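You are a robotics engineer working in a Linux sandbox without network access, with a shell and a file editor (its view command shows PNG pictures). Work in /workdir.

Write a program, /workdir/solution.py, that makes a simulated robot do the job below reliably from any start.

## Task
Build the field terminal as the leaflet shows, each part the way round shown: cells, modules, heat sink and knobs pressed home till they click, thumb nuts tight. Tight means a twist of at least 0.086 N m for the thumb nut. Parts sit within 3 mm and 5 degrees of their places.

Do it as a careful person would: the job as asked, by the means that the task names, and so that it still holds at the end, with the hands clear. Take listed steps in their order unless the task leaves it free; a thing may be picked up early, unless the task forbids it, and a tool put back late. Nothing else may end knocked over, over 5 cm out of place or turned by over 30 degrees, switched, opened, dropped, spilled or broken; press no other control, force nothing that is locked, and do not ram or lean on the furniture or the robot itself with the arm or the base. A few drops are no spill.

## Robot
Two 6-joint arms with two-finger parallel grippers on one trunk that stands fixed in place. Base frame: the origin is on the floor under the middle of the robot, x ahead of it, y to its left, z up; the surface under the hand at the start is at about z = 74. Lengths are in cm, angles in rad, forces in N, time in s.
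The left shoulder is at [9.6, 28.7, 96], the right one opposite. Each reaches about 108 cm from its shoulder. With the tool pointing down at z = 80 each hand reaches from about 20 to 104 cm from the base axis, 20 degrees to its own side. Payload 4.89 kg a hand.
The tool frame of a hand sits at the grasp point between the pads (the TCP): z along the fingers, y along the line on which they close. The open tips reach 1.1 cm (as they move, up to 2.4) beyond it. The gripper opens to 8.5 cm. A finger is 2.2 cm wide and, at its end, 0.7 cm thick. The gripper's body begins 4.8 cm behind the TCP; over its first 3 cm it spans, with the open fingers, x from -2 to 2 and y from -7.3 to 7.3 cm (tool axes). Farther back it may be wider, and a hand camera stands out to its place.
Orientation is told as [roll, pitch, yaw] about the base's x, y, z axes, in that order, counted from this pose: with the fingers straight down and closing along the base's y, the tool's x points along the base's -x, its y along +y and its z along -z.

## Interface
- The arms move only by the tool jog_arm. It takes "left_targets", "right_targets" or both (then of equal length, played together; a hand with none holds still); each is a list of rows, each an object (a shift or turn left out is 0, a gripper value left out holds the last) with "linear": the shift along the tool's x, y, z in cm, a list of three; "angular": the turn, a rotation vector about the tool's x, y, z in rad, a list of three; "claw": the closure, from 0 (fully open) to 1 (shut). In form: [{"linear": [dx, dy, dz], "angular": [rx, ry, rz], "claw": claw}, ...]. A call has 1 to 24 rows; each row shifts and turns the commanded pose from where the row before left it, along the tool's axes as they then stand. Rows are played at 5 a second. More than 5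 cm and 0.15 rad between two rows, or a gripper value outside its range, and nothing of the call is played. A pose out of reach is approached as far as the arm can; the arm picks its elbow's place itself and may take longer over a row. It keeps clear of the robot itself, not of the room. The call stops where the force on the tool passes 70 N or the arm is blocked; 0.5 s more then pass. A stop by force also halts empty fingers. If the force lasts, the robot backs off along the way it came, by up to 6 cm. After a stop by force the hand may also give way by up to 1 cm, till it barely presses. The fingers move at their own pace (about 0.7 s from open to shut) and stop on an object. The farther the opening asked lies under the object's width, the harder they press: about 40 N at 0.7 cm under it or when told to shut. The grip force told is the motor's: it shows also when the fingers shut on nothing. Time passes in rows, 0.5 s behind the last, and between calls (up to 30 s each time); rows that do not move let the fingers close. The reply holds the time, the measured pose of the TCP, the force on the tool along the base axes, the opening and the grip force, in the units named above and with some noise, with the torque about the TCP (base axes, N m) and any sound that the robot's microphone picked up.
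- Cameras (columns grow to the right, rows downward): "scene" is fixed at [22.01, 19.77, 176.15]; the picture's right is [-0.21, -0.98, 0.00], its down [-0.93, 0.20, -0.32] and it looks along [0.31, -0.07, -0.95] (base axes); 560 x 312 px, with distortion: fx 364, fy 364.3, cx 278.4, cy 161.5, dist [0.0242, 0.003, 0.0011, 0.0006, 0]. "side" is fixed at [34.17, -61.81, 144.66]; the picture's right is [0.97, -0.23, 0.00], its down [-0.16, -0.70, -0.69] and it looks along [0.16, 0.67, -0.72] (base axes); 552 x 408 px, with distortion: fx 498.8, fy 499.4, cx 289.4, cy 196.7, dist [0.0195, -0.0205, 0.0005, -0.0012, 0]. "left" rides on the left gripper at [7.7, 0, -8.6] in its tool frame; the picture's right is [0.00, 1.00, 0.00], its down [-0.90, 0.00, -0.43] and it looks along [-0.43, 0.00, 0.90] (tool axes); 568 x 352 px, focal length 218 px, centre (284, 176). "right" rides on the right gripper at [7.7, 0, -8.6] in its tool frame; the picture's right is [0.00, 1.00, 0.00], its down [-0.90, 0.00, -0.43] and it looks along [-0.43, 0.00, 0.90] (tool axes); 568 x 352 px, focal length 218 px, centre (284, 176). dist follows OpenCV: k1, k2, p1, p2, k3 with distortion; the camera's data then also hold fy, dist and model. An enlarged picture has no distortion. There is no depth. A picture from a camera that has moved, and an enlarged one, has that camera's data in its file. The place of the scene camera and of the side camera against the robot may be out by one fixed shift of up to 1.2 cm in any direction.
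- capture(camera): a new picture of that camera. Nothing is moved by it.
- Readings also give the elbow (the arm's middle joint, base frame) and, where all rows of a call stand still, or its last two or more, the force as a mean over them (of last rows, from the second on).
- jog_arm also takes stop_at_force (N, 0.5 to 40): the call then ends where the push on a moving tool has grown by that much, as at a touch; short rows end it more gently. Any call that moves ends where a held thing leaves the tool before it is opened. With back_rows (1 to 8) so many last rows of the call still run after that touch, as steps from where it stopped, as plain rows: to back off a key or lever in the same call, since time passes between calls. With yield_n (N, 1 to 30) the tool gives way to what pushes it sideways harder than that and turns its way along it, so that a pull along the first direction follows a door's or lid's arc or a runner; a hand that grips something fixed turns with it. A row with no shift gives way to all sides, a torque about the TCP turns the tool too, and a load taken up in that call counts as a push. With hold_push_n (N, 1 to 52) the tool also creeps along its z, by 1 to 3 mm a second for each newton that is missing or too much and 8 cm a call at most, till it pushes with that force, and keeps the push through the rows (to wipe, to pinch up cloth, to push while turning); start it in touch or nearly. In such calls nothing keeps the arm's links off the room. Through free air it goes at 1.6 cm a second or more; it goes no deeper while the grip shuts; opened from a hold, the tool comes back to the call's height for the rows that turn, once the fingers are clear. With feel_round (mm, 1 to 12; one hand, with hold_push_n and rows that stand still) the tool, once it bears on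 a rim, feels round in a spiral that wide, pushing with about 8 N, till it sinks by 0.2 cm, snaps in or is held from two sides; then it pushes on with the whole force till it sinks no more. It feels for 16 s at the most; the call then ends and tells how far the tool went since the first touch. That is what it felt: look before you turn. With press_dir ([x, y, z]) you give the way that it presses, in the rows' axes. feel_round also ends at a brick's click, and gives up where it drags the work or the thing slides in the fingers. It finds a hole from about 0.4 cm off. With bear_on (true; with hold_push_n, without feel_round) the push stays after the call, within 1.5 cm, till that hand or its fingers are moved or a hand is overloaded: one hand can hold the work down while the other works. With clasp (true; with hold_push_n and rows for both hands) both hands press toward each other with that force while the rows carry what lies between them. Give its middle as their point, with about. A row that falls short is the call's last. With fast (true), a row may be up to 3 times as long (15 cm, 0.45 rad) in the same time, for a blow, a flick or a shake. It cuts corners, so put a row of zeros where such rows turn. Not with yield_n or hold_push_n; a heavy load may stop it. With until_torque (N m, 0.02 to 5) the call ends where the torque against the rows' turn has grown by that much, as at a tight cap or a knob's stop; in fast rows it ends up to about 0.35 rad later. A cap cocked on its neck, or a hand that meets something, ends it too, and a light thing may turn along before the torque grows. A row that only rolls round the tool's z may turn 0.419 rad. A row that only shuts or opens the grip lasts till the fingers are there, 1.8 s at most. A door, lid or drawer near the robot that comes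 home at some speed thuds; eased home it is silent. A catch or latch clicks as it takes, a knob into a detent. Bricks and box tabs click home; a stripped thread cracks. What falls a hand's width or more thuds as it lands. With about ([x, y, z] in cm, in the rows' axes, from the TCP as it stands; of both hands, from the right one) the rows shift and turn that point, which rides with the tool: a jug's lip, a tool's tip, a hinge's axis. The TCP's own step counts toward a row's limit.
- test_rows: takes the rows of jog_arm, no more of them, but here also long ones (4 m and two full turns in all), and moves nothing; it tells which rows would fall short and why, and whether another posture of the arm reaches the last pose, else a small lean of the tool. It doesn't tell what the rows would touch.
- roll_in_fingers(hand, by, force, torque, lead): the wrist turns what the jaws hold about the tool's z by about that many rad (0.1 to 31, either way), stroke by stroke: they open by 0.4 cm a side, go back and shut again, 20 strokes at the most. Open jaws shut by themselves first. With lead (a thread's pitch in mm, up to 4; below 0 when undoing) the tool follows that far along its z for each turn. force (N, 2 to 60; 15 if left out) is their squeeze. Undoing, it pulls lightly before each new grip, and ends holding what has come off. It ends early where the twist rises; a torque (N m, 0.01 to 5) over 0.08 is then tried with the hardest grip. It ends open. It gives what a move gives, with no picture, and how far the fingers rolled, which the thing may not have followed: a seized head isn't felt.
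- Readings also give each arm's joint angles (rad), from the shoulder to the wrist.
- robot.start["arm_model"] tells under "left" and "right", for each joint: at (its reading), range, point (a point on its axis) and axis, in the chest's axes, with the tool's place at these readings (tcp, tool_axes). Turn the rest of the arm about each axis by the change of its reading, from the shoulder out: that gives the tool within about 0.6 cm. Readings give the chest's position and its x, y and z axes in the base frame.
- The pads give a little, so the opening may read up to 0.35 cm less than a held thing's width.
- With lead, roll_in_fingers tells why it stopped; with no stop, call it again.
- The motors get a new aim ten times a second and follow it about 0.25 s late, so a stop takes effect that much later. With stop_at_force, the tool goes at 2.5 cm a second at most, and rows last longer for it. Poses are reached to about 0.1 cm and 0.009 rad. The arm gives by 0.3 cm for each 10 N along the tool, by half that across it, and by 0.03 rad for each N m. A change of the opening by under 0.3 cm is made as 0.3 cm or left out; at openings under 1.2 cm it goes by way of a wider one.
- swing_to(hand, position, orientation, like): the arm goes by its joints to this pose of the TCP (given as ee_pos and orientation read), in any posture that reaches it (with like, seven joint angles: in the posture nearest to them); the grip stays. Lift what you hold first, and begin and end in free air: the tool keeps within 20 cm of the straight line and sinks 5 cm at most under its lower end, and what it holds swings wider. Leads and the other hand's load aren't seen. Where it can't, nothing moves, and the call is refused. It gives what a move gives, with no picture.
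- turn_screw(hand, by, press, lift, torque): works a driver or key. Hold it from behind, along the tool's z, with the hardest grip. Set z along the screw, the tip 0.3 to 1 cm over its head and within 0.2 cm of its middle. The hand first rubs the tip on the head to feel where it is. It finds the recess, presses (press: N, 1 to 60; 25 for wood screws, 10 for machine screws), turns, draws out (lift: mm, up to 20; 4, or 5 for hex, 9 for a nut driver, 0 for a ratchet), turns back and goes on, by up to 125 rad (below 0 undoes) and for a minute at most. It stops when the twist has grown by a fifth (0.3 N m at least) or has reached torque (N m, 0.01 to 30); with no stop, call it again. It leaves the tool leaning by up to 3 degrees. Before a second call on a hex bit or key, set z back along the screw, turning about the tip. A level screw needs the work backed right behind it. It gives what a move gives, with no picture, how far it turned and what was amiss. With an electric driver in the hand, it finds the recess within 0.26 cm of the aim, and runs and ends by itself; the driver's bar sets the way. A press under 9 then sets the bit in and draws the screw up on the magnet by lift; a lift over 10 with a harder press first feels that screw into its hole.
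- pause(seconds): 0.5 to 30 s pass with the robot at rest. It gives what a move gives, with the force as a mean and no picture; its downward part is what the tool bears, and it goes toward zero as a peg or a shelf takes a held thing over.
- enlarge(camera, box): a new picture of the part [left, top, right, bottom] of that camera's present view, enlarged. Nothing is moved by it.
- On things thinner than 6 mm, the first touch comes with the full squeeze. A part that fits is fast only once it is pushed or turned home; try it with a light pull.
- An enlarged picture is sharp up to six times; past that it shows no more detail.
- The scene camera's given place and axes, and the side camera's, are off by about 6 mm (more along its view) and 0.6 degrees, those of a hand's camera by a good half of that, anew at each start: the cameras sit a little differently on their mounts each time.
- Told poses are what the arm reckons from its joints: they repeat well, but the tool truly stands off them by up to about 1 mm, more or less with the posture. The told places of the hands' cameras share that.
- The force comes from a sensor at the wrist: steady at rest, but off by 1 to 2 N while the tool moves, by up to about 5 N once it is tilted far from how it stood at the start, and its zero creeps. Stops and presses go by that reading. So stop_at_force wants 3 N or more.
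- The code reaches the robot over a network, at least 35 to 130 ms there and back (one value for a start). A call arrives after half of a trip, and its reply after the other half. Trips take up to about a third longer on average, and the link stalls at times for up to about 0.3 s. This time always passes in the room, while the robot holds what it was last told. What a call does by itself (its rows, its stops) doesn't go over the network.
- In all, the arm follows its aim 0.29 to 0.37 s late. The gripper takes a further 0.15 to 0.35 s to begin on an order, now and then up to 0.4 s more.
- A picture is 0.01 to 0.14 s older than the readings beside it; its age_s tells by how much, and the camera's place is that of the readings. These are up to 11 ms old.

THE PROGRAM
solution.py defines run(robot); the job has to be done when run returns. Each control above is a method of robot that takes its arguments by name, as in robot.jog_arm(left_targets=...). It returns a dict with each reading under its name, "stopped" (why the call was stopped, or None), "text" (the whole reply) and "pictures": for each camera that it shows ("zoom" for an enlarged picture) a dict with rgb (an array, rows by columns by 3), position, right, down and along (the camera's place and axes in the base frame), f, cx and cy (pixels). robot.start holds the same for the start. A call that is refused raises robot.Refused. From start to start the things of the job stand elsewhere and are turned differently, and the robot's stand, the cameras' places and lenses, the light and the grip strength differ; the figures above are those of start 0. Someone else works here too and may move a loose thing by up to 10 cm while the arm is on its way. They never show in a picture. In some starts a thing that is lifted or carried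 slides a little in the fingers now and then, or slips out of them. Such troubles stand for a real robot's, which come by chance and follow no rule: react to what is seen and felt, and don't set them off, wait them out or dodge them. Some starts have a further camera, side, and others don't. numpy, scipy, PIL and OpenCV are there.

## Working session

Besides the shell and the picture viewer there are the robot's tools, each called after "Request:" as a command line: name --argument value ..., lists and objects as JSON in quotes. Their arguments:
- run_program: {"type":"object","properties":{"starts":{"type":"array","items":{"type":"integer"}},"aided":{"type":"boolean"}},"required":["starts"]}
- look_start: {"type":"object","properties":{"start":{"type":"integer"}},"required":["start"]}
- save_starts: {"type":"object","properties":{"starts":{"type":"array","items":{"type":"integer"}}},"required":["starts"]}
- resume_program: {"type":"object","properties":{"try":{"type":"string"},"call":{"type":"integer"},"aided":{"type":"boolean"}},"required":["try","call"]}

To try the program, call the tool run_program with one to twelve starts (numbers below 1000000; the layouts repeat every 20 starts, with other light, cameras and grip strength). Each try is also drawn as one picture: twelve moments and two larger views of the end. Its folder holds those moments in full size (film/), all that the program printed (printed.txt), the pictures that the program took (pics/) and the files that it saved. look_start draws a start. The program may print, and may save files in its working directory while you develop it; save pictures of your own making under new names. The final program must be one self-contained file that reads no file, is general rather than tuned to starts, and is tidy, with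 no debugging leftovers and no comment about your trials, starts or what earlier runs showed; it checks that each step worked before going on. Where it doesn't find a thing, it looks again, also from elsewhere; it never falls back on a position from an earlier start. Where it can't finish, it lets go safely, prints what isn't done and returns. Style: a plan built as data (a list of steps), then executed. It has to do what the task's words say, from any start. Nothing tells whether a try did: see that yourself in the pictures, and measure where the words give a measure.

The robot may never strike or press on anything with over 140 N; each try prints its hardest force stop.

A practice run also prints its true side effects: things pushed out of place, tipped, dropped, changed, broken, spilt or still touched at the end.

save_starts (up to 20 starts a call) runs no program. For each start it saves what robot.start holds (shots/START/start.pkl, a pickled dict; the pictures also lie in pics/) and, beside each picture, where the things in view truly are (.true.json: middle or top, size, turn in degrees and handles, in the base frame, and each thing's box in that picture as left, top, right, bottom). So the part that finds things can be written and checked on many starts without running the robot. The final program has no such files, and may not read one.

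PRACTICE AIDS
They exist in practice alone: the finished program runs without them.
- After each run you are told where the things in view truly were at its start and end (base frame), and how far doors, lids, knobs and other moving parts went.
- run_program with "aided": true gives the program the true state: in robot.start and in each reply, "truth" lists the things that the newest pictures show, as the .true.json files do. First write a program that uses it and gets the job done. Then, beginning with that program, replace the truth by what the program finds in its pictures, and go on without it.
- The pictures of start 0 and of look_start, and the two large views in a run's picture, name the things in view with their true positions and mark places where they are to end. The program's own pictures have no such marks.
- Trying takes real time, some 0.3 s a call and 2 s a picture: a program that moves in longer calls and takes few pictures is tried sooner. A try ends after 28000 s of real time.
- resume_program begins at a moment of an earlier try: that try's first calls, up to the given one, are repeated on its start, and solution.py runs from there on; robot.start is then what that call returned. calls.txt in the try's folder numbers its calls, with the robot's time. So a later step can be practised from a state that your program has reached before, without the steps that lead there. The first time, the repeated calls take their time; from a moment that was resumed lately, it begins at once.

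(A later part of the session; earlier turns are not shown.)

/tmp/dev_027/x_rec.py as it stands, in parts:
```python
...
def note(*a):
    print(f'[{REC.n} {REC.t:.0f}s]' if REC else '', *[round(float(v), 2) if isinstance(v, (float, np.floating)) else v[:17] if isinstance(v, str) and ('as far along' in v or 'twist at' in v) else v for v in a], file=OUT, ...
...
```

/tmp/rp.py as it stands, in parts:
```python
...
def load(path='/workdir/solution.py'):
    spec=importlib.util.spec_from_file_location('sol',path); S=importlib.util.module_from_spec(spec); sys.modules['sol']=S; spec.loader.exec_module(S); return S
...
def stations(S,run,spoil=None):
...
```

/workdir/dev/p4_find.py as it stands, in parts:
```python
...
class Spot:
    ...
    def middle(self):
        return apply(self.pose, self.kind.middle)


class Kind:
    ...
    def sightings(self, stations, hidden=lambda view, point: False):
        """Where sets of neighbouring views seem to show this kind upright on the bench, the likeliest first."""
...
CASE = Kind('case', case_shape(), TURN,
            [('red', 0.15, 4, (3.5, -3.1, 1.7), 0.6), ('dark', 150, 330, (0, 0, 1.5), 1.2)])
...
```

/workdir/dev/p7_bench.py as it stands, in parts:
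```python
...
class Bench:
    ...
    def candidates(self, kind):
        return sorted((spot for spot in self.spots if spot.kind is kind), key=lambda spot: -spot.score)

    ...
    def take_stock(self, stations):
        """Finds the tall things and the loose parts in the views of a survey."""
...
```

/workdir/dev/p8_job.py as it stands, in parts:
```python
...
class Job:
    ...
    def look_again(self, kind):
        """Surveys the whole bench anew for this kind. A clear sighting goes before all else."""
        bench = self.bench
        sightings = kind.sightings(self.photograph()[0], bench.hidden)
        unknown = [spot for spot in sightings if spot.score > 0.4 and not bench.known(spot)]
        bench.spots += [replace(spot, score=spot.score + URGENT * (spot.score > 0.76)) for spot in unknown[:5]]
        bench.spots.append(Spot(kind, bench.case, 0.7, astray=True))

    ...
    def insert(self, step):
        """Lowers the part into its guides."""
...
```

```bash
cd /workdir && ls runs | tail -8 && cat > /tmp/la.py <<'E'
import sys; sys.path.insert(0,'/tmp')
from rp import *
import time
S=load()
run=sys.argv[1]
st=stations(S,run)
job=S.Job.__new__(S.Job); job.bench=S.Bench(); job.tried=[]
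job.bench.case=S.CASE.sightings(st)[0].pose
job.bench.take_stock(st)
job.photograph=lambda:(st,None)
for kind in (S.RADIO,S.NUT):
    job.bench.spots=[s for s in job.bench.spots if s.kind is not kind]
    t=time.time(); job.look_again(kind)
    print(kind.name,time.time()-t,[(s.middle.round(1).tolist(),round(float(s.score),2),s.sure,s.astray) for s in job.bench.candidates(kind)])
E
timeout 400 python3 /tmp/la.py $(ls runs | tail -1); sed -n 345,375p dev/p8_job.py
```

```text
030_start1008
030_start1015
030_start1029
030_start1033
030_start120
031_start86
031_start91
031_start93
radio module 1.2001867294311523 [([49.7, -24.2, 74.5], 3.82, False, False), ([68.5, 1.3, 74.5], 0.7, False, True), ([54.0, 0.6, 74.5], 0.66, False, False), ([43.6, 19.1, 74.5], 0.66, False, False), ([42.0, 7.6, 74.5], 0.66, False, False), ([78.7, -28.3, 74.5], 0.65, False, False)]
thumb nut 0.6296441555023193 [([83.1, 27.1, 74.5], 3.99, False, False), ([53.5, -0.8, 74.5], 3.98, False, False), ([43.6, 8.8, 74.5], 3.9, False, False), ([42.4, 19.6, 74.5], 3.86, False, False), ([68.5, 1.3, 74.5], 0.7, False, True), ([51.0, -24.9, 74.5], 0.64, False, False)]
        spot = (self.search if expected.astray else self.examine)(kind, expected.middle)
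        bench.spots.remove(expected)
        leeway = 0.3 if box_gap(spot.middle, bench.case, CASE.look.bounds) < 1 else 0.7
        upright = tilt(spot.pose) < 0.15 and abs(spot.pose[2, 3] - TABLE - kind.lift) < leeway
        note('  located', spot.score, spot.middle, tilt(spot.pose), upright)
        if upright and choosy and spot.score > 0.6:
            return bench.enter(Spot(kind, on_table(*spot.pose[:2, 3], heading(spot.pose), kind.lift), URGENT, True))
        if spot.score > (0.45 if upright or expected.astray or expected.score == URGENT else 0.85):
            return bench.enter(Spot(kind, spot.pose, URGENT))
        if expected.score == URGENT and not expected.astray:
            bench.lose(kind, expected.pose)
        return None

    def take(self, expected):
        """One try at gripping the part at this spot."""
        bench = self.bench
        hand, grip = self.grasp_for(expected)
        if not hand:
            bench.take_away(expected)
            return False
        self.tried.append((grip, expected.middle))
        self.use(hand)
        if not expected.sure:
            return self.grasp(expected, grip, [])
        opening = self.opening_for(expected, grip)
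        self.go(self.lookout(expected.pose @ grip.pose(), opening), opening)
        bench.take_away(expected)
        spot, view = self.confirm(expected)
        bench.enter(spot or Spot(expected.kind, expected.pose, URGENT, astray=True))
        if not spot or distance(spot.pose, expected.pose) > 1.0 or abs(heading(inv(expected.pose) @ spot.pose)) > 0.2:
            self.tried.pop()
```

```bash
cd /workdir && cp solution.py /tmp/clean_032.py && rm -rf /tmp/dev_032 && cp -r dev /tmp/dev_032 && grep -c "note(" solution.py; ls runs | grep -E "start(12[4-9]|13[0-9])$"; df -h /workdir | tail -1
```

```text
0
/dev/vda        252G   15G   67G  19% /
```

Request:
run_program --starts '[124,125,126,127,128,129,130,131,132,133,134,135]'

```text
start 124: the program ran to its end; ended at 1605 s after 608 calls; force stops 0; side effects: none; picture: runs/032_start124/film.png
truly, at the start (base frame, cm): terminal case middle [65.4, -8.4, 76.6], turned 88.0 degrees; round speaker middle [87.5, -34.7, 74.6], turned -90.0 degrees; keyboard unit middle [36.7, -13.8, 74.5], turned 23.0 degrees; display unit middle [57.9, -19.7, 74.4], turned 0.0 degrees; face plate middle [60.8, 11.9, 75.5], turned -90.0 degrees; battery cell middle [52.0, -45.4, 74.9], turned -81.0 degrees; battery cell middle [69.8, -21.7, 74.9], turned 43.0 degrees; processor module middle [39.2, -35.4, 74.5], turned -104.0 degrees; heat sink middle [57.4, -44.8, 74.6], turned 102.0 degrees; radio module middle [39.0, -22.9, 74.5], turned -175.0 degrees; thumb nut middle [48.6, 15.3, 74.5], turned -69.0 degrees; thumb nut middle [49.6, -3.0, 74.5], turned 52.0 degrees; thumb nut middle [57.6, 26.1, 74.5], turned -1.0 degrees; thumb nut middle [78.7, 27.6, 74.5], turned 56.0 degrees; encoder knob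 middle [42.9, 13.5, 74.7], turned -104.0 degrees; encoder knob middle [73.3, 23.4, 74.7], turned 166.0 degrees
truly, at the end (base frame, cm): terminal case middle [65.3, -8.4, 76.6], turned 87.0 degrees; round speaker middle [65.0, -8.3, 75.2], turned -93.0 degrees; keyboard unit middle [69.4, -8.6, 77.2], turned 87.0 degrees; display unit middle [61.2, -8.2, 77.1], turned 87.0 degrees; face plate middle [65.3, -8.4, 77.9], turned 87.0 degrees; battery cell middle [71.5, -8.7, 75.6], turned 87.0 degrees; battery cell middle [68.4, -8.5, 75.6], turned 87.0 degrees; processor module middle [60.4, -10.4, 75.1], turned 87.0 degrees; heat sink middle [60.4, -10.1, 76.0], turned 87.0 degrees; radio module middle [60.6, -5.3, 75.1], turned 88.0 degrees; thumb nut middle [72.8, -14.2, 78.8], turned -111.0 degrees; thumb nut middle [73.3, -3.3, 78.8], turned 10.0 degrees; thumb nut middle [57.3, -13.4, 78.8], turned -49.0 degrees; thumb nut middle [57.8, -2.6, 78.8], turned -19.0 degrees; encoder knob middle [65.1, -12.5, 79.0], turned -151.0 degrees; encoder knob middle [65.5, -4.3, 79.0], turned 149.0 degrees
Fitting the front cell: the right arm was stopped: stopped in row 8 (right hand): the held thing left the tool; the commanded pose is now the measured one.
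Fitting the thumb nut 1: the thumb nut 1 is not in the fingers as it should be.
The terminal is built.

start 125: the program ran to its end; ended at 2399 s after 910 calls; force stops 0; side effects: none; picture: runs/032_start125/film.png
truly, at the start (base frame, cm): terminal case middle [64.8, 1.3, 76.6], turned -92.0 degrees; round speaker middle [68.6, -10.6, 74.6], turned 153.0 degrees; keyboard unit middle [45.0, -1.6, 74.5], turned -46.0 degrees; display unit middle [83.0, -27.3, 74.4], turned 172.0 degrees; face plate middle [62.3, 20.2, 75.5], turned -82.0 degrees; battery cell middle [67.8, -18.8, 74.9], turned -136.0 degrees; battery cell middle [48.8, -18.1, 74.9], turned 167.0 degrees; processor module middle [62.1, -33.7, 74.5], turned 14.0 degrees; heat sink middle [77.5, 14.0, 74.6], turned 20.0 degrees; radio module middle [75.1, -13.7, 74.5], turned -29.0 degrees; thumb nut middle [76.5, 21.3, 74.5], turned 133.0 degrees; thumb nut middle [73.6, 31.8, 74.5], turned -128.0 degrees; thumb nut middle [65.9, 38.7, 74.5], turned -1.0 degrees; thumb nut middle [82.5, 29.2, 74.5], turned -90.0 degrees; encoder knob middle [47.1, 8.0, 74.7], turned 100.0 degrees; encoder knob middle [41.5, 8.5, 74.7], turned -34.0 degrees
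truly, at the end (base frame, cm): terminal case middle [64.7, 1.3, 76.6], turned -93.0 degrees; round speaker middle [65.1, 1.3, 75.2], turned 15.0 degrees; keyboard unit middle [60.7, 1.5, 77.2], turned -93.0 degrees; display unit middle [68.8, 1.1, 77.1], turned -93.0 degrees; face plate middle [64.8, 1.3, 77.9], turned -92.0 degrees; battery cell middle [58.5, 1.6, 75.6], turned -92.0 degrees; battery cell middle [61.6, 1.4, 75.6], turned -93.0 degrees; processor module middle [69.6, 3.4, 75.1], turned -93.0 degrees; heat sink middle [69.6, 3.1, 76.0], turned -3.0 degrees; radio module middle [69.4, -1.7, 75.1], turned -92.0 degrees; thumb nut middle [57.2, 7.1, 78.8], turned 66.0 degrees; thumb nut middle [72.7, 6.4, 78.8], turned 175.0 degrees; thumb nut middle [56.7, -3.8, 78.8], turned -36.0 degrees; thumb nut middle [72.2, -4.5, 78.8], turned -67.0 degrees; encoder knob middle [64.5, -2.8, 79.0], turned 68.0 degrees; encoder knob middle [64.9, 5.4, 79.0], turned -39.0 degrees
Fitting the speaker: the speaker is not in the fingers as it should be.
Fitting the thumb nut 1: the thumb nut 1 is not in the fingers as it should be.
Fitting the thumb nut 1: the right arm was stopped: stopped in row 6 (right hand): the held thing left the tool; the commanded pose is now the measured one.
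The terminal is built.

start 126: the program ran to its end; ended at 1735 s after 628 calls; force stops 0; side effects: none; picture: runs/032_start126/film.png
truly, at the start (base frame, cm): terminal case middle [56.5, 1.7, 76.6], turned -84.0 degrees; round speaker middle [47.0, -36.2, 74.6], turned -1.0 degrees; keyboard unit middle [35.5, -14.0, 74.5], turned 81.0 degrees; display unit middle [58.3, -15.5, 74.4], turned 26.0 degrees; face plate middle [62.4, 18.7, 75.5], turned -100.0 degrees; battery cell middle [73.0, -5.5, 74.9], turned 179.0 degrees; battery cell middle [48.8, -17.0, 74.9], turned -100.0 degrees; processor module middle [65.9, -24.8, 74.5], turned 16.0 degrees; heat sink middle [70.7, -10.8, 74.6], turned -35.0 degrees; radio module middle [69.3, -19.2, 74.5], turned 102.0 degrees; thumb nut middle [77.9, 30.7, 74.5], turned 107.0 degrees; thumb nut middle [75.0, 7.0, 74.5], turned -170.0 degrees; thumb nut middle [55.6, 34.1, 74.5], turned -59.0 degrees; thumb nut middle [76.3, 0.6, 74.5], turned -171.0 degrees; encoder knob middle [49.0, 14.2, 74.7], turned 24.0 degrees; encoder knob middle [42.1, 27.0, 74.7], turned -127.0 degrees
truly, at the end (base frame, cm): terminal case middle [56.6, 2.1, 76.6], turned -84.0 degrees; round speaker middle [56.8, 2.1, 75.2], turned 20.0 degrees; keyboard unit middle [52.5, 1.7, 77.2], turned -84.0 degrees; display unit middle [60.7, 2.5, 77.1], turned 96.0 degrees; face plate middle [56.6, 2.1, 77.9], turned -84.0 degrees; battery cell middle [50.4, 1.5, 75.6], turned -84.0 degrees; battery cell middle [53.5, 1.8, 75.6], turned -84.0 degrees; processor module middle [61.1, 4.9, 75.1], turned -84.0 degrees; heat sink middle [61.1, 4.6, 76.0], turned -84.0 degrees; radio module middle [61.6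, -0.2, 75.1], turned -84.0 degrees; thumb nut middle [64.8, -2.5, 78.8], turned 88.0 degrees; thumb nut middle [48.3, 6.8, 78.8], turned 147.0 degrees; thumb nut middle [63.7, 8.3, 78.8], turned -162.0 degrees; thumb nut middle [49.4, -4.1, 78.8], turned 141.0 degrees; encoder knob middle [57.0, -2.0, 79.0], turned 76.0 degrees; encoder knob middle [56.1, 6.2, 79.0], turned -151.0 degrees
Fitting the radio module: the radio module does not click.
Fitting the front cell: the front cell is not in the fingers as it should be.
The terminal is built.

start 127: the program ran to its end; ended at 1633 s after 614 calls; force stops 0; side effects: none; picture: runs/032_start127/film.png
truly, at the start (base frame, cm): terminal case middle [61.8, 7.6, 76.6], turned -88.0 degrees; round speaker middle [37.6, -20.8, 74.6], turned 147.0 degrees; keyboard unit middle [46.0, 1.0, 74.5], turned 74.0 degrees; display unit middle [70.7, -12.8, 74.4], turned -95.0 degrees; face plate middle [63.8, 23.0, 75.5], turned -88.0 degrees; battery cell middle [56.5, -16.0, 74.9], turned -25.0 degrees; battery cell middle [45.0, -13.7, 74.9], turned -150.0 degrees; processor module middle [84.9, -22.3, 74.5], turned 52.0 degrees; heat sink middle [69.9, -23.6, 74.6], turned -45.0 degrees; radio module middle [62.8, -6.5, 74.5], turned -157.0 degrees; thumb nut middle [57.4, 32.7, 74.5], turned 57.0 degrees; thumb nut middle [88.9, 31.0, 74.5], turned -175.0 degrees; thumb nut middle [74.4, -2.9, 74.5], turned -79.0 degrees; thumb nut middle [51.0, 26.9, 74.5], turned -37.0 degrees; encoder knob middle [76.4, 19.0, 74.7], turned -131.0 degrees; encoder knob middle [42.7, 16.1, 74.7], turned -13.0 degrees
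truly, at the end (base frame, cm): terminal case middle [61.9, 7.6, 76.6], turned -88.0 degrees; round speaker middle [62.2, 7.7, 75.2], turned 134.0 degrees; keyboard unit middle [57.8, 7.5, 77.2], turned -88.0 degrees; display unit middle [66.0, 7.7, 77.1], turned -88.0 degrees; face plate middle [61.9, 7.7, 77.9], turned -88.0 degrees; battery cell middle [55.7, 7.4, 75.6], turned -88.0 degrees; battery cell middle [58.8, 7.5, 75.6], turned -88.0 degrees; processor module middle [66.6, 10.1, 75.1], turned -88.0 degrees; heat sink middle [66.6, 9.8, 76.0], turned 2.0 degrees; radio module middle [66.8, 5.0, 75.1], turned -88.0 degrees; thumb nut middle [69.5, 13.3, 78.8], turned -1.0 degrees; thumb nut middle [54.3, 1.9, 78.8], turned 157.0 degrees; thumb nut middle [54.0, 12.8, 78.8], turned -106.0 degrees; thumb nut middle [69.8, 2.4, 78.8], turned -86.0 degrees; encoder knob middle [61.8, 11.7, 79.0], turned -159.0 degrees; encoder knob middle [62.0, 3.5, 79.0], turned -30.0 degrees
The terminal is built.

start 128: the program ran to its end; ended at 1802 s after 694 calls; force stops 0; side effects: none; picture: runs/032_start128/film.png
truly, at the start (base frame, cm): terminal case middle [63.5, -4.5, 76.6], turned -90.0 degrees; round speaker middle [66.7, -32.6, 74.6], turned -56.0 degrees; keyboard unit middle [44.0, -8.3, 74.5], turned -154.0 degrees; display unit middle [62.9, -21.1, 74.4], turned -108.0 degrees; face plate middle [71.7, 14.7, 75.5], turned -91.0 degrees; battery cell middle [42.7, -33.0, 74.9], turned 138.0 degrees; battery cell middle [77.8, -30.8, 74.9], turned -148.0 degrees; processor module middle [63.4, -40.4, 74.5], turned -134.0 degrees; heat sink middle [42.5, -20.7, 74.6], turned -54.0 degrees; radio module middle [88.3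, -30.2, 74.5], turned 92.0 degrees; thumb nut middle [53.0, 19.2, 74.5], turned 67.0 degrees; thumb nut middle [60.3, 28.5, 74.5], turned 65.0 degrees; thumb nut middle [79.0, 1.0, 74.5], turned -71.0 degrees; thumb nut middle [45.0, 9.3, 74.5], turned 101.0 degrees; encoder knob middle [75.8, -12.8, 74.7], turned 31.0 degrees; encoder knob middle [72.5, -21.9, 74.7], turned -15.0 degrees
truly, at the end (base frame, cm): terminal case middle [63.4, -4.5, 76.6], turned -89.0 degrees; round speaker middle [63.7, -4.5, 75.2], turned -26.0 degrees; keyboard unit middle [59.3, -4.5, 77.2], turned -89.0 degrees; display unit middle [67.5, -4.4, 77.1], turned -89.0 degrees; face plate middle [63.4, -4.5, 77.9], turned -89.0 degrees; battery cell middle [60.3, -4.5, 75.6], turned -89.0 degrees; processor module middle [68.1, -2.1, 75.1], turned -89.0 degrees; heat sink middle [68.1, -2.4, 76.0], turned -89.0 degrees; radio module middle [68.2, -7.2, 75.1], turned -90.0 degrees; thumb nut middle [71.2, -9.8, 78.8], turned 22.0 degrees; thumb nut middle [55.6, 0.9, 78.8], turned -34.0 degrees; thumb nut middle [71.1, 1.1, 78.8], turned -130.0 degrees; thumb nut middle [55.7, -10.0, 78.8], turned 67.0 degrees; encoder knob middle [63.4, -8.6, 79.0], turned 77.0 degrees; encoder knob middle [63.3, -0.4, 79.0], turned 8.0 degrees; yellow plug middle [53.8, -55.0, 74.6], turned 90.0 degrees
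Fitting the processor module: the processor module was stopped on its way down: stopped in row 8 (right hand): the held thing left the tool; the commanded pose is now the measured one.
Fitting the front cell: the front cell was stopped on its way down: stopped in row 8 (right hand): the held thing left the tool; the commanded pose is now the measured one.
The terminal is built.

start 129: the program ran to its end; ended at 1649 s after 583 calls; force stops 0; side effects: none; picture: runs/032_start129/film.png
truly, at the start (base frame, cm): terminal case middle [64.1, 5.6, 76.6], turned -90.0 degrees; round speaker middle [78.2, 1.3, 74.6], turned -66.0 degrees; keyboard unit middle [46.1, 6.3, 74.5], turned 47.0 degrees; display unit middle [72.2, -11.0, 74.4], turned 80.0 degrees; face plate middle [62.2, 20.7, 75.5], turned -88.0 degrees; battery cell middle [61.9, -9.2, 74.9], turned -122.0 degrees; battery cell middle [35.7, -8.0, 74.9], turned 58.0 degrees; processor module middle [76.3, -20.9, 74.5], turned 150.0 degrees; heat sink middle [86.3, -24.5, 74.6], turned -26.0 degrees; radio module middle [66.7, -26.3, 74.5], turned 7.0 degrees; thumb nut middle [48.0, 32.2, 74.5], turned 40.0 degrees; thumb nut middle [61.8, 36.3, 74.5], turned -58.0 degrees; thumb nut middle [36.9, 22.7, 74.5], turned 119.0 degrees; thumb nut middle [68.8, 41.5, 74.5], turned -88.0 degrees; encoder knob middle [76.2, 14.2, 74.7], turned 35.0 degrees; encoder knob middle [78.5, -8.5, 74.7], turned 174.0 degrees
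truly, at the end (base frame, cm): terminal case middle [64.0, 5.7, 76.6], turned -90.0 degrees; round speaker middle [64.3, 5.7, 75.2], turned -65.0 degrees; keyboard unit middle [60.0, 5.7, 77.2], turned -90.0 degrees; display unit middle [68.1, 5.8, 77.1], turned 90.0 degrees; face plate middle [64.1, 5.7, 77.9], turned -89.0 degrees; battery cell middle [60.9, 5.7, 75.6], turned -90.0 degrees; battery cell middle [57.8, 5.7, 75.6], turned -90.0 degrees; processor module middle [68.8, 8.1, 75.1], turned -90.0 degrees; heat sink middle [68.8, 7.8, 76.0], turned 90.0 degrees; radio module middle [68.8, 3.0, 75.1], turned -90.0 degrees; thumb nut middle [71.8, 0.3, 78.8], turned -23.0 degrees; thumb nut middle [71.7, 11.2, 78.8], turned -100.0 degrees; thumb nut middle [56.3, 0.2, 78.8], turned 86.0 degrees; thumb nut middle [56.2, 11.1, 78.8], turned -154.0 degrees; encoder knob middle [64.1, 1.6, 79.0], turned -24.0 degrees; encoder knob middle [64.0, 9.8, 79.0], turned -172.0 degrees
The terminal is built.

start 130: the program ran to its end; ended at 1752 s after 635 calls; force stops 0; side effects: none; picture: runs/032_start130/film.png
truly, at the start (base frame, cm): terminal case middle [63.5, -4.5, 76.6], turned -90.0 degrees; round speaker middle [78.5, 7.9, 74.6], turned 71.0 degrees; keyboard unit middle [47.1, -18.3, 74.5], turned 147.0 degrees; display unit middle [62.6, -20.5, 74.4], turned -157.0 degrees; face plate middle [63.0, 13.5, 75.5], turned -69.0 degrees; battery cell middle [76.0, -32.7, 74.9], turned -58.0 degrees; battery cell middle [59.8, -39.5, 74.9], turned -156.0 degrees; processor module middle [43.8, -31.5, 74.5], turned -130.0 degrees; heat sink middle [75.2, -19.7, 74.6], turned -75.0 degrees; radio module middle [90.7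, -32.1, 74.5], turned 158.0 degrees; thumb nut middle [49.8, 24.5, 74.5], turned -147.0 degrees; thumb nut middle [72.3, 29.8, 74.5], turned -36.0 degrees; thumb nut middle [41.9, 19.9, 74.5], turned 26.0 degrees; thumb nut middle [85.7, 24.7, 74.5], turned -153.0 degrees; encoder knob middle [44.4, 6.6, 74.7], turned 82.0 degrees; encoder knob middle [78.7, -10.3, 74.7], turned -94.0 degrees
truly, at the end (base frame, cm): terminal case middle [63.4, -4.5, 76.6], turned -91.0 degrees; round speaker middle [63.7, -4.6, 75.2], turned 70.0 degrees; keyboard unit middle [59.3, -4.5, 77.2], turned -91.0 degrees; display unit middle [67.5, -4.6, 77.1], turned -91.0 degrees; face plate middle [63.4, -4.6, 77.9], turned -91.0 degrees; battery cell middle [57.2, -4.5, 75.6], turned -91.0 degrees; battery cell middle [60.3, -4.5, 75.6], turned -91.0 degrees; processor module middle [68.2, -2.3, 75.1], turned -91.0 degrees; heat sink middle [68.2, -2.6, 76.0], turned -91.0 degrees; radio module middle [68.1, -7.4, 75.1], turned -91.0 degrees; thumb nut middle [71.1, -10.1, 78.8], turned 141.0 degrees; thumb nut middle [71.2, 0.8, 78.8], turned -92.0 degrees; thumb nut middle [55.6, -9.9, 78.8], turned -29.0 degrees; thumb nut middle [55.7, 1.0, 78.8], turned -175.0 degrees; encoder knob middle [63.3, -8.6, 79.0], turned 82.0 degrees; encoder knob middle [63.4, -0.4, 79.0], turned -66.0 degrees
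Fitting the back cell: the right arm was stopped: stopped in row 14 (right hand): the held thing left the tool; the commanded pose is now the measured one.
The terminal is built.

start 131: the program ran to its end; ended at 1611 s after 576 calls; force stops 0; side effects: none; picture: runs/032_start131/film.png
truly, at the start (base frame, cm): terminal case middle [54.9, -3.1, 76.6], turned 92.0 degrees; round speaker middle [79.4, -25.1, 74.6], turned 176.0 degrees; keyboard unit middle [53.7, -19.5, 74.5], turned -85.0 degrees; display unit middle [35.6, -20.5, 74.4], turned 75.0 degrees; face plate middle [61.8, 13.5, 75.5], turned -97.0 degrees; battery cell middle [46.8, -16.4, 74.9], turned 92.0 degrees; battery cell middle [70.5, -17.3, 74.9], turned -67.0 degrees; processor module middle [73.4, -27.5, 74.5], turned -148.0 degrees; heat sink middle [78.9, -9.7, 74.6], turned 30.0 degrees; radio module middle [78.5, -15.9, 74.5], turned 47.0 degrees; thumb nut middle [43.9, 7.1, 74.5], turned 61.0 degrees; thumb nut middle [70.0, 37.1, 74.5], turned -87.0 degrees; thumb nut middle [73.0, -5.0, 74.5], turned 88.0 degrees; thumb nut middle [56.6, 25.4, 74.5], turned 6.0 degrees; encoder knob middle [76.9, 12.6, 74.7], turned -93.0 degrees; encoder knob middle [60.6, 25.1, 74.7], turned 179.0 degrees
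truly, at the end (base frame, cm): terminal case middle [54.8, -2.8, 76.6], turned 92.0 degrees; round speaker middle [54.5, -2.8, 75.2], turned 177.0 degrees; keyboard unit middle [58.9, -2.7, 77.2], turned 92.0 degrees; display unit middle [50.7, -2.9, 77.1], turned 92.0 degrees; face plate middle [54.7, -2.8, 77.9], turned 92.0 degrees; battery cell middle [57.8, -2.7, 75.6], turned 92.0 degrees; battery cell middle [60.9, -2.6, 75.6], turned 91.0 degrees; processor module middle [50.0, -5.3, 75.1], turned 92.0 degrees; heat sink middle [50.0, -5.0, 76.0], turned 2.0 degrees; radio module middle [49.9, -0.2, 75.1], turned 92.0 degrees; thumb nut middle [62.3, 2.9, 78.8], turned 54.0 degrees; thumb nut middle [62.7, -8.0, 78.8], turned -166.0 degrees; thumb nut middle [46.8, 2.4, 78.8], turned 54.0 degrees; thumb nut middle [47.2, -8.5, 78.8], turned -55.0 degrees; encoder knob middle [54.6, 1.3, 79.0], turned -122.0 degrees; encoder knob middle [54.9, -6.9, 79.0], turned 90.0 degrees
The terminal is built.

start 132: the program ran to its end; ended at 1798 s after 703 calls; force stops 0; side effects: none; picture: runs/032_start132/film.png
truly, at the start (base frame, cm): terminal case middle [57.9, 11.5, 76.6], turned -94.0 degrees; round speaker middle [73.2, 14.5, 74.6], turned 127.0 degrees; keyboard unit middle [51.4, -6.5, 74.5], turned -129.0 degrees; display unit middle [70.7, -6.4, 74.4], turned -81.0 degrees; face plate middle [58.7, 32.8, 75.5], turned -80.0 degrees; battery cell middle [36.5, -7.2, 74.9], turned 113.0 degrees; battery cell middle [75.5, -16.4, 74.9], turned 149.0 degrees; processor module middle [39.2, -15.3, 74.5], turned -146.0 degrees; heat sink middle [39.3, 9.1, 74.6], turned 87.0 degrees; radio module middle [73.9, 8.5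, 74.5], turned -23.0 degrees; thumb nut middle [73.1, 33.7, 74.5], turned -101.0 degrees; thumb nut middle [37.3, 17.5, 74.5], turned -149.0 degrees; thumb nut middle [42.6, 34.7, 74.5], turned 58.0 degrees; thumb nut middle [73.6, 27.3, 74.5], turned -136.0 degrees; encoder knob middle [66.3, 46.9, 74.7], turned -162.0 degrees; encoder knob middle [72.6, 46.2, 74.7], turned -85.0 degrees
truly, at the end (base frame, cm): terminal case middle [57.7, 11.9, 76.6], turned -94.0 degrees; round speaker middle [58.1, 11.8, 75.2], turned 123.0 degrees; keyboard unit middle [53.7, 12.2, 77.2], turned -94.0 degrees; display unit middle [61.8, 11.6, 77.1], turned -94.0 degrees; face plate middle [57.8, 11.9, 77.9], turned -94.0 degrees; battery cell middle [51.5, 12.3, 75.6], turned -94.0 degrees; battery cell middle [54.6, 12.1, 75.6], turned -94.0 degrees; processor module middle [62.7, 13.9, 75.1], turned -94.0 degrees; heat sink middle [62.7, 13.6, 76.0], turned 86.0 degrees; radio module middle [62.3, 8.8, 75.1], turned -94.0 degrees; thumb nut middle [50.4, 17.9, 78.8], turned -115.0 degrees; thumb nut middle [65.8, 16.8, 78.8], turned -169.0 degrees; thumb nut middle [49.6, 7.0, 78.8], turned -58.0 degrees; thumb nut middle [65.1, 5.9, 78.8], turned 166.0 degrees; encoder knob middle [58.0, 16.0, 79.0], turned -177.0 degrees; encoder knob middle [57.4, 7.8, 79.0], turned -118.0 degrees
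Fitting the processor module: the right arm was stopped: stopped in row 18 (right hand): the held thing left the tool; the commanded pose is now the measured one.
Fitting the front cell: the left arm was stopped: stopped in row 7 (left hand): the held thing left the tool; the commanded pose is now the measured one.
Fitting the back cell: the back cell is not in the fingers as it should be.
Fitting the display: the left arm was stopped: stopped in row 6 (left hand): the held thing left the tool; the commanded pose is now the measured one.
The terminal is built.

start 133: the program ran to its end; ended at 1559 s after 585 calls; force stops 0; side effects: none; picture: runs/032_start133/film.png
truly, at the start (base frame, cm): terminal case middle [68.5, 1.3, 76.6], turned -90.0 degrees; round speaker middle [78.5, -27.8, 74.6], turned 75.0 degrees; keyboard unit middle [46.6, -1.4, 74.5], turned 91.0 degrees; display unit middle [73.8, -16.5, 74.4], turned -73.0 degrees; face plate middle [71.1, 18.2, 75.5], turned -94.0 degrees; battery cell middle [86.7, -24.4, 74.9], turned 56.0 degrees; battery cell middle [54.8, -33.0, 74.9], turned -165.0 degrees; processor module middle [58.3, -12.9, 74.5], turned 8.0 degrees; heat sink middle [83.9, -5.1, 74.6], turned 142.0 degrees; radio module middle [50.0, -24.4, 74.5], turned -114.0 degrees; thumb nut middle [43.4, 8.7, 74.5], turned 13.0 degrees; thumb nut middle [83.3, 26.9, 74.5], turned -131.0 degrees; thumb nut middle [42.2, 19.7, 74.5], turned -135.0 degrees; thumb nut middle [53.7, -1.0, 74.5], turned -30.0 degrees; encoder knob middle [56.8, 9.0, 74.7], turned 64.0 degrees; encoder knob middle [52.9, 24.8, 74.7], turned -9.0 degrees
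truly, at the end (base frame, cm): terminal case middle [68.3, 1.3, 76.6], turned -90.0 degrees; round speaker middle [68.6, 1.4, 75.2], turned 120.0 degrees; keyboard unit middle [64.2, 1.4, 77.2], turned -90.0 degrees; display unit middle [72.4, 1.3, 77.1], turned 89.0 degrees; face plate middle [68.3, 1.3, 77.9], turned -90.0 degrees; battery cell middle [65.2, 1.4, 75.6], turned -90.0 degrees; battery cell middle [62.1, 1.4, 75.6], turned -90.0 degrees; processor module middle [73.1, 3.6, 75.1], turned -91.0 degrees; heat sink middle [73.1, 3.3, 76.0], turned 179.0 degrees; radio module middle [73.1, -1.5, 75.1], turned -90.0 degrees; thumb nut middle [76.1, 6.7, 78.8], turned -13.0 degrees; thumb nut middle [76.0, -4.2, 78.8], turned -138.0 degrees; thumb nut middle [60.5, -4.1, 78.8], turned -163.0 degrees; thumb nut middle [60.6, 6.8, 78.8], turned -73.0 degrees; encoder knob middle [68.3, 5.4, 79.0], turned 67.0 degrees; encoder knob middle [68.3, -2.8, 79.0], turned -40.0 degrees
The terminal is built.

start 134: the program ran to its end; ended at 1782 s after 680 calls; force stops 0; side effects: none; picture: runs/032_start134/film.png
truly, at the start (base frame, cm): terminal case middle [64.2, 17.3, 76.6], turned -94.0 degrees; round speaker middle [78.6, 25.7, 74.6], turned 175.0 degrees; keyboard unit middle [58.7, 2.3, 74.5], turned -71.0 degrees; display unit middle [70.3, -7.8, 74.4], turned -172.0 degrees; face plate middle [64.8, 34.6, 75.5], turned -96.0 degrees; battery cell middle [64.8, -20.1, 74.9], turned -61.0 degrees; battery cell middle [44.9, 5.5, 74.9], turned -132.0 degrees; processor module middle [49.5, 25.6, 74.5], turned 15.0 degrees; heat sink middle [50.7, -6.0, 74.6], turned -71.0 degrees; radio module middle [81.0, -13.1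, 74.5], turned -149.0 degrees; thumb nut middle [45.0, 35.5, 74.5], turned 77.0 degrees; thumb nut middle [77.8, 35.2, 74.5], turned -82.0 degrees; thumb nut middle [78.1, 16.5, 74.5], turned -17.0 degrees; thumb nut middle [43.9, 39.7, 74.5], turned 157.0 degrees; encoder knob middle [70.0, 55.7, 74.7], turned -126.0 degrees; encoder knob middle [78.6, 10.8, 74.7], turned -159.0 degrees
truly, at the end (base frame, cm): terminal case middle [64.3, 17.2, 76.6], turned -93.0 degrees; round speaker middle [64.6, 17.2, 75.2], turned 168.0 degrees; keyboard unit middle [60.2, 17.4, 77.2], turned -93.0 degrees; display unit middle [68.4, 17.0, 77.1], turned -93.0 degrees; face plate middle [64.4, 17.2, 77.9], turned -93.0 degrees; battery cell middle [58.1, 17.6, 75.6], turned -93.0 degrees; battery cell middle [61.2, 17.4, 75.6], turned -93.0 degrees; processor module middle [69.2, 19.2, 75.1], turned -94.0 degrees; heat sink middle [69.2, 18.9, 76.0], turned -93.0 degrees; radio module middle [68.9, 14.2, 75.1], turned -94.0 degrees; thumb nut middle [56.2, 12.2, 78.8], turned 34.0 degrees; thumb nut middle [56.9, 23.1, 78.8], turned -109.0 degrees; thumb nut middle [71.7, 11.3, 78.8], turned -55.0 degrees; thumb nut middle [72.3, 22.2, 78.8], turned 110.0 degrees; encoder knob middle [64.5, 21.3, 79.0], turned -160.0 degrees; encoder knob middle [64.1, 13.1, 79.0], turned -154.0 degrees
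Fitting the radio module: the radio module is not in the fingers as it should be.
The terminal is built.

start 135: the program ran to its end; ended at 1617 s after 602 calls; force stops 0; side effects: none; picture: runs/032_start135/film.png
truly, at the start (base frame, cm): terminal case middle [69.5, -3.1, 76.6], turned -97.0 degrees; round speaker middle [86.2, -29.7, 74.6], turned -39.0 degrees; keyboard unit middle [52.4, -2.4, 74.5], turned -67.0 degrees; display unit middle [78.4, -19.2, 74.4], turned 92.0 degrees; face plate middle [66.2, 15.2, 75.5], turned -91.0 degrees; battery cell middle [64.8, -19.7, 74.9], turned -48.0 degrees; battery cell middle [82.7, 0.6, 74.9], turned -104.0 degrees; processor module middle [79.0, -30.7, 74.5], turned 164.0 degrees; heat sink middle [88.9, -35.0, 74.6], turned 120.0 degrees; radio module middle [73.1, -39.5, 74.5], turned 146.0 degrees; thumb nut middle [53.6, 14.4, 74.5], turned -40.0 degrees; thumb nut middle [66.2, 28.4, 74.5], turned -170.0 degrees; thumb nut middle [89.5, 19.2, 74.5], turned 127.0 degrees; thumb nut middle [79.6, 11.5, 74.5], turned 15.0 degrees; encoder knob middle [82.5, 26.7, 74.7], turned -34.0 degrees; encoder knob middle [76.1, 26.3, 74.7], turned 41.0 degrees
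truly, at the end (base frame, cm): terminal case middle [69.4, -2.9, 76.6], turned -96.0 degrees; round speaker middle [69.6, -2.9, 75.2], turned -45.0 degrees; keyboard unit middle [65.3, -2.4, 77.2], turned -96.0 degrees; display unit middle [73.5, -3.3, 77.1], turned 84.0 degrees; face plate middle [69.4, -2.9, 77.9], turned -96.0 degrees; battery cell middle [63.2, -2.2, 75.6], turned -96.0 degrees; battery cell middle [66.3, -2.5, 75.6], turned -96.0 degrees; processor module middle [74.4, -1.1, 75.1], turned -96.0 degrees; heat sink middle [74.4, -1.4, 76.0], turned -97.0 degrees; radio module middle [73.8, -6.2, 75.1], turned -96.0 degrees; thumb nut middle [61.1, -7.4, 78.8], turned -91.0 degrees; thumb nut middle [62.3, 3.4, 78.8], turned 157.0 degrees; thumb nut middle [77.7, 1.7, 78.8], turned 165.0 degrees; thumb nut middle [76.5, -9.1, 78.8], turned -87.0 degrees; encoder knob middle [68.9, -6.9, 79.0], turned -65.0 degrees; encoder knob middle [69.8, 1.2, 79.0], turned 4.0 degrees
The terminal is built.
```

```bash
cd /workdir && cat dev/p6_plan.py && grep -n "DISPLAY\|SINK\b" dev/p2_models.py; ls runs/032_start126 runs/032_start126/film; ls /workdir /workdir/start0/pics
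```

```text
# ----------------------------------------------------------------------------
# The plan
# ----------------------------------------------------------------------------

@dataclass(frozen=True)
class Grip:
    """A way to hold a part: the tool's turn about the part's z, the part's width between the pads, the height of
    the fingertips over what it rests on, the tool's lean about the closing line and its shift across that line.
    With a grip that `fits`, the part can be put into the case; the others only serve to move it."""
    kind: Kind
    turn: float
    width: float
    tip: float
    fits: bool = True
    offset: float = 0.0
    tumble: int = 0
    lean: float = 0.0
    less: float = 0.0
    aside: float = 0.0

    def ground(self):
        return shift(y=self.offset) @ self.kind.ground(self.tumble, self.turn)

    def pose(self, above=0.0):
        """The tool in the part's frame."""
        corner = shift(x=self.aside - 0.7 * np.sign(self.lean), z=above + self.tip + 1.1 * abs(np.sin(self.lean)))
        return self.ground() @ corner @ turn(y=self.lean) @ shift(z=tip_reach(self.width)) @ DOWN

    def resembles(self, other):
        return abs(wrap(self.turn - other.turn)) < 0.4 and (self.tumble, self.lean) == (other.tumble, other.lean)

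    def variants(self, spot):
        """This grip for a part that lies so, maybe tipped over: with the tool leaning, less deep, or off the middle."""
        shifts = [0.0] if spot.sure else np.array([0, -1, 1]) * np.clip(0.4 * self.kind.look.radius, 0.6, 1.2)
        for tumble in (0, -1, 1, 2) if self.kind.tumbles else (0,):
            if tilt(spot.pose @ replace(self, tumble=tumble).ground()) < 0.97:
                leans = (0, -0.25, 0.25, -0.5, 0.5) + ((-0.85, 0.85) if tumble else ())
                for lean, less, aside in product(leans, (0, 0.3), shifts):
                    yield replace(self, tumble=tumble, lean=lean, less=less, aside=aside,
                                  tip=less + (0.2 if tumble else self.tip),
                                  fits=self.fits and not (tumble or lean or aside))


def grips(kind, first, count, *more, **named):
    return [Grip(kind, first + k * TURN / count, *more, **named) for k in range(count)]


GRIPS = [*grips(RADIO, TURN / 4, 2, 2.4, 0.17), *grips(RADIO, 0, 2, 3.2, 0.17, fits=False),
         *grips(PROCESSOR, 0, 2, 3.2, 0.17), *grips(PROCESSOR, TURN / 4, 2, 4.2, 0.17, fits=False),
         *grips(CELL, 0, 2, 1.82, 0.38), *grips(CELL, TURN / 4, 2, 6.5, 0.4, fits=False),
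         *grips(SPEAKER, 0, 24, 2.6, 0.66),
         *grips(SINK, 0, 4, 2.6, 0.4),
         *grips(DISPLAY, 0, 2, 5.4, 0.2),
         *grips(KEYBOARD, 0, 2, 5.4, 0.2),
         *grips(PLATE, 0, 2, 3.7, -0.1, offset=0.085),
         *grips(KNOB, 0, 24, 1.8, 0.3),
         *grips(NUT, 0, 24, 1.57, 0.33)]


@dataclass(frozen=True)
class Step:
    """One part to fit. Its underside ends at `seat` in the case's frame, and meets its guides `entry` above
    that; `inside` above the seat it counts as in them. It is then laid down, clicked home or screwed tight.
    Where the fingertips would meet the parts below, it is let go at `hang` above the seat."""
    name: str
    kind: Kind
    seat: tuple
    entry: float
    inside: float
    finish: str
    turns: tuple = (0.0,)
    roll: float = 0.0
    pin: float = 0.0
    hang: float = 0.0


ANY_TURN = tuple(np.arange(12) * TURN / 12)
PLAN = [Step('radio module', RADIO, (2.8, 4.8, FLOOR), 0.42, 0.4, 'click'),
        Step('processor module', PROCESSOR, (-2.3, 4.8, FLOOR), 0.42, 0.4, 'click'),
        Step('front cell', CELL, (0, -6.2, 0.66), 1.27, 0.85, 'click', roll=-0.3),
        Step('back cell', CELL, (0, -3.1, 0.66), 1.27, 0.85, 'click', roll=-0.2),
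        Step('speaker', SPEAKER, (0, 0.3, FLOOR), 0.5, 0.25, 'lay', (TURN / 4, -TURN / 4)),
        Step('heat sink', SINK, (-2.0, 4.8, FLOOR + 0.72), 0.3, 0.55, 'click', tuple(np.arange(4) * TURN / 4)),
        Step('display', DISPLAY, (0, 4.1, 2.65), 0.5, 0.22, 'lay', (0, TURN / 2)),
        Step('keyboard', KEYBOARD, (0, -4.1, 2.65), 0.5, 0.22, 'lay'),
        Step('face plate', PLATE, (0, 0, RIM + 0.05), 1.6, 0.7, 'lay', hang=0.4)]
PLAN += [Step(f'knob {n}', KNOB, (x, y, 4.25), SHAFT_TOP - 4.25, 0.45, 'click', ANY_TURN, pin=0.6)
         for n, (x, y) in enumerate(SHAFTS, 1)]
PLAN += [Step(f'thumb nut {n}', NUT, (x, y, 4.2), STUD_TOP - 4.2, 0.6, 'screw', ANY_TURN, pin=0.5)
         for n, (x, y) in enumerate(STUDS, 1)]
runs/032_start126:
calls.txt
film
film.png
pics
printed.txt
solution.py

runs/032_start126/film:
00_0s.png
01_37s.png
02_88s.png
03_144s.png
04_241s.png
05_336s.png
06_520s.png
07_723s.png
08_954s.png
09_1171s.png
10_1500s.png
11_1735s.png
/workdir:
dev
pics
runs
shots
solution.py
start0

/workdir/start0/pics:
000_left.json
000_left.png
000_right.json
000_right.png
000_scene.json
000_scene.png
000_side.json
000_side.png
```

View /workdir/runs/032_start126/film.png

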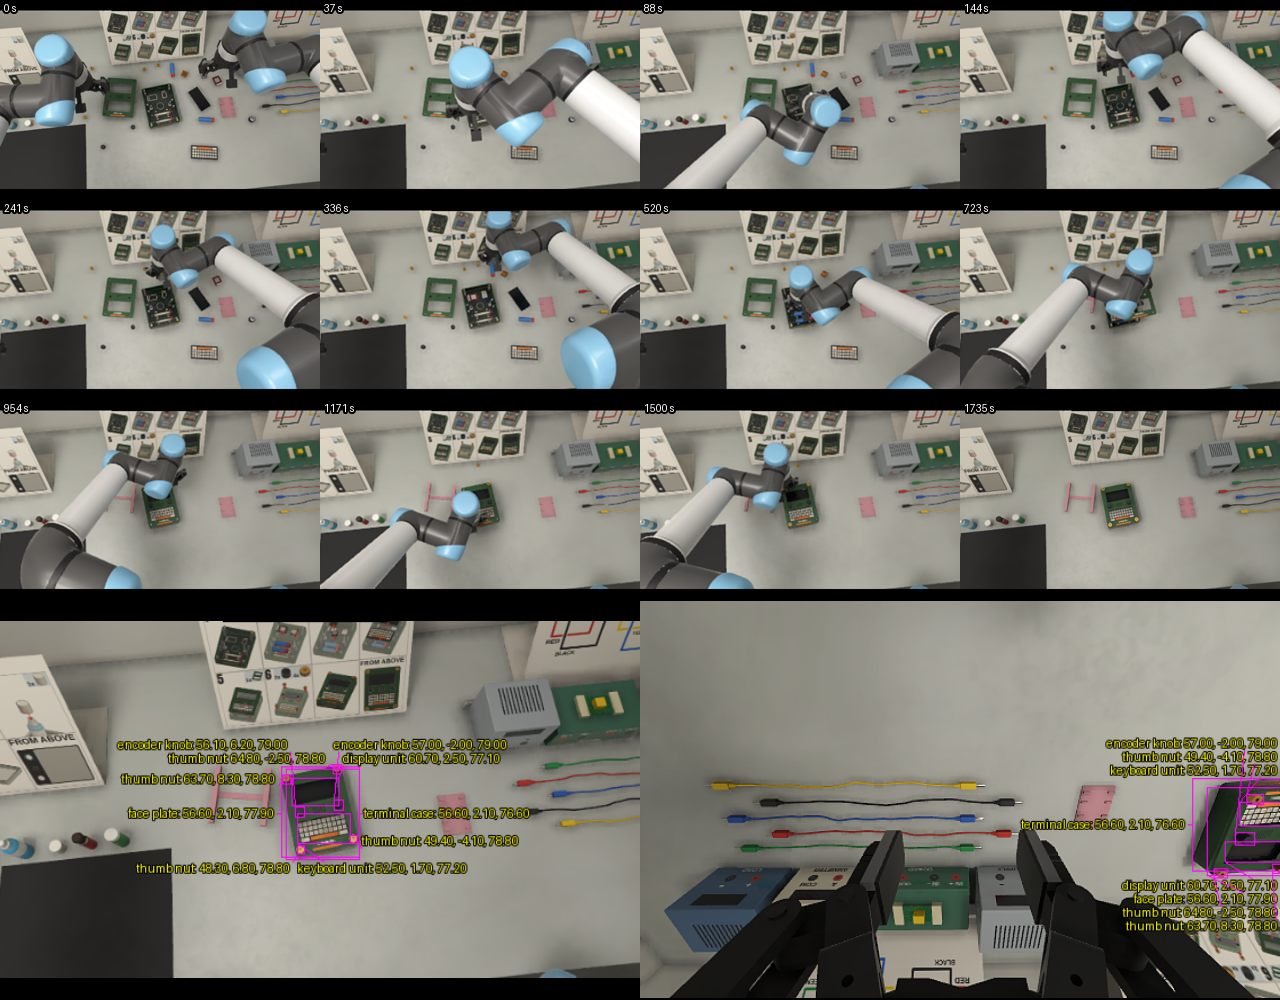

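```bash
cd /workdir && grep -n "DISPLAY\|SINK\b\|def display\|def heat" dev/p[2-4]_*.py; ls runs/032_start126/pics | wc -l; grep -n "" runs/032_start126/calls.txt | sed -n '1,3p;330,420p' | cut -c1-110
```

```text
dev/p2_models.py:70:def display_shape():
dev/p4_find.py:277:SINK = Kind('heat sink', sink_shape(), TURN / 4, [('warm', 2.5, 15, (0, 0, 0.7), 0.3)], [1, 2],
dev/p4_find.py:281:DISPLAY = Kind('display', display_shape(), TURN / 2,
450
1:1 3.6 s jog_arm
2:2 6.4 s jog_arm
3:3 6.5 s enlarge
330:330 599.0 s jog_arm
331:331 599.1 s enlarge
332:332 602.1 s jog_arm
333:333 606.1 s jog_arm
334:334 606.2 s enlarge
335:335 609.0 s jog_arm
336:336 611.6 s jog_arm
337:337 611.7 s enlarge
338:338 612.0 s enlarge
339:339 614.7 s jog_arm
340:340 617.1 s jog_arm
341:341 619.5 s jog_arm
342:342 621.9 s jog_arm
343:343 623.9 s jog_arm
344:344 625.2 s jog_arm
345:345 627.1 s jog_arm
346:346 629.3 s jog_arm
347:347 630.9 s jog_arm
348:348 632.5 s jog_arm
349:349 632.7 s enlarge
350:350 633.0 s enlarge
351:351 637.4 s jog_arm
352:352 637.5 s enlarge
353:353 641.5 s jog_arm
354:354 641.6 s capture
355:355 641.8 s enlarge
356:356 643.7 s jog_arm
357:357 647.9 s jog_arm
358:358 650.5 s jog_arm
359:359 650.6 s enlarge
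360:360 652.8 s jog_arm
361:361 652.9 s enlarge
362:362 656.2 s jog_arm
363:363 661.8 s jog_arm
364:364 662.8 s jog_arm
365:365 662.9 s enlarge
366:366 665.6 s jog_arm
367:367 668.2 s jog_arm
368:368 668.3 s enlarge
369:369 669.0 s enlarge
370:370 671.7 s jog_arm
371:371 674.1 s jog_arm
372:372 676.5 s jog_arm
373:373 679.7 s jog_arm
374:374 681.7 s jog_arm
375:375 682.9 s jog_arm
376:376 684.7 s jog_arm
377:377 686.9 s jog_arm
378:378 688.5 s jog_arm
379:379 690.1 s jog_arm
380:380 690.2 s enlarge
381:381 690.5 s enlarge
382:382 694.6 s jog_arm
383:383 694.8 s enlarge
384:384 699.4 s jog_arm
385:385 703.6 s jog_arm
386:386 703.7 s capture
387:387 703.9 s enlarge
388:388 706.4 s jog_arm
389:389 710.5 s jog_arm
390:390 713.1 s jog_arm
391:391 713.3 s enlarge
392:392 715.6 s jog_arm
393:393 715.7 s enlarge
394:394 718.8 s jog_arm
395:395 722.9 s jog_arm
396:396 723.0 s enlarge
397:397 725.8 s jog_arm
398:398 727.2 s jog_arm
399:399 727.3 s enlarge
400:400 728.0 s enlarge
401:401 730.8 s jog_arm
402:402 733.2 s jog_arm
403:403 735.5 s jog_arm
404:404 739.9 s jog_arm
405:405 741.7 s jog_arm
406:406 743.9 s jog_arm
407:407 745.3 s jog_arm
408:408 746.9 s jog_arm
409:409 747.0 s enlarge
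410:410 747.3 s enlarge
411:411 751.5 s jog_arm
412:412 751.6 s enlarge
413:413 755.9 s jog_arm
414:414 756.0 s capture
415:415 756.3 s enlarge
416:416 758.0 s jog_arm
417:417 762.0 s jog_arm
418:418 764.6 s jog_arm
419:419 764.7 s enlarge
420:420 766.9 s jog_arm
```

```bash
cd /workdir && sed -n 60,82p dev/p2_models.py; ls runs/032_start126/pics | grep png | sed -n '128,150p' | tr '\n' ' '; cat /tmp/pp.py
```

```text
def cell_shape():
    solids = [disc(0, 0, 1.46, -3.275, -3.255, STEEL, shiny=True, foot=True),
              disc(0, 0, 1.6, -3.255, -3.17, BLUE, top=1.8, foot=True), disc(0, 0, 1.8, -3.17, 2.105, BLUE),
              disc(0, 0, 1.8, 2.105, 3.07, RED), disc(0, 0, 1.8, 3.07, 3.155, RED, top=1.6),
              disc(0, 0, 0.79, 3.155, 3.275, STEEL, shiny=True)]
    return [solid.moved(shift(z=0.91) @ turn(y=np.pi / 2)) for solid in solids]


def display_shape():
    return [box(0, 0, 10.8, 5.4, 0, 0.79, STEEL, shiny=True, traced=False), box(0, 0, 10.31, 4.9, 0.79, 0.8, BLACK)]


def keyboard_shape():
    keys = [box(x, y, 0.79, 0.85, 0.8, 1.08, WHITE) for x in np.arange(-4.5, 5) for y in (-0.55, 0.55, 1.65)]
    keys += [box(x, -1.65, 1.78, 0.85, 0.8, 1.08, WHITE) for x in (-4, 4)]
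    return [box(0, 0, 10.8, 5.4, 0, 0.8, (55, 55, 56), foot=True), box(0, -1.65, 5.77, 0.85, 0.8, 1.08, ORANGE)] + keys


def plate_shape():
    top = PLATE_THICK

397_zoom.png 399_right.png 400_zoom.png 405_zoom.png 407_zoom.png 411_zoom.png 414_zoom.png 415_zoom.png 427_zoom.png 428_zoom.png 430_zoom.png 433_left.png 434_zoom.png 438_zoom.png 440_zoom.png 444_zoom.png 447_zoom.png 448_zoom.png 457_zoom.png 458_zoom.png 460_zoom.png 462_left.png 463_zoom.png import sys,glob,cv2,numpy as np,json
run=sys.argv[1]; ims=[]
for n in sys.argv[2:]:
    f=sorted(glob.glob(f'/workdir/runs/{run}/pics/{int(n):03d}_*.png'))[0]; im=cv2.resize(cv2.imread(f),(568,352)); cv2.putText(im,n,(5,20),0,.7,(0,255,255),2); ims.append(im)
if len(ims)%2: ims.append(ims[0]*0)
cv2.imwrite('/tmp/a.jpg',np.vstack([np.hstack(ims[i:i+2]) for i in range(0,len(ims),2)]))
```

```bash
cd /workdir && ls runs/032_start126/pics | grep png | awk -F_ '$1>=300 && $1<=400' | tr '\n' ' '; python3 /tmp/pp.py 032_start126 354 355 359 361 365 368
```

```text
300_zoom.png 302_zoom.png 304_right.png 305_zoom.png 310_zoom.png 312_zoom.png 316_zoom.png 319_zoom.png 320_zoom.png 332_zoom.png 333_zoom.png 335_zoom.png 337_right.png 338_zoom.png 343_zoom.png 345_zoom.png 348_zoom.png 351_zoom.png 352_zoom.png 363_zoom.png 364_zoom.png 366_zoom.png 368_right.png 369_zoom.png 373_zoom.png 375_zoom.png 378_zoom.png 382_zoom.png 383_zoom.png 394_zoom.png 395_zoom.png 397_zoom.png 399_right.png 400_zoom.png Traceback (most recent call last):
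  File "/tmp/pp.py", line 4, in <module>
    f=sorted(glob.glob(f'/workdir/runs/{run}/pics/{int(n):03d}_*.png'))[0]; im=cv2.resize(cv2.imread(f),(568,352)); cv2.putText(im,n,(5,20),0,.7,(0,255,255),2); ims.append(im)
      ~~~~~~~~~~~~~~~~~~~~~~~~~~~~~~~~~~~~~~~~~~~~~~~~~~~~~~~~~~~~~~~~~^^^
IndexError: list index out of range
```

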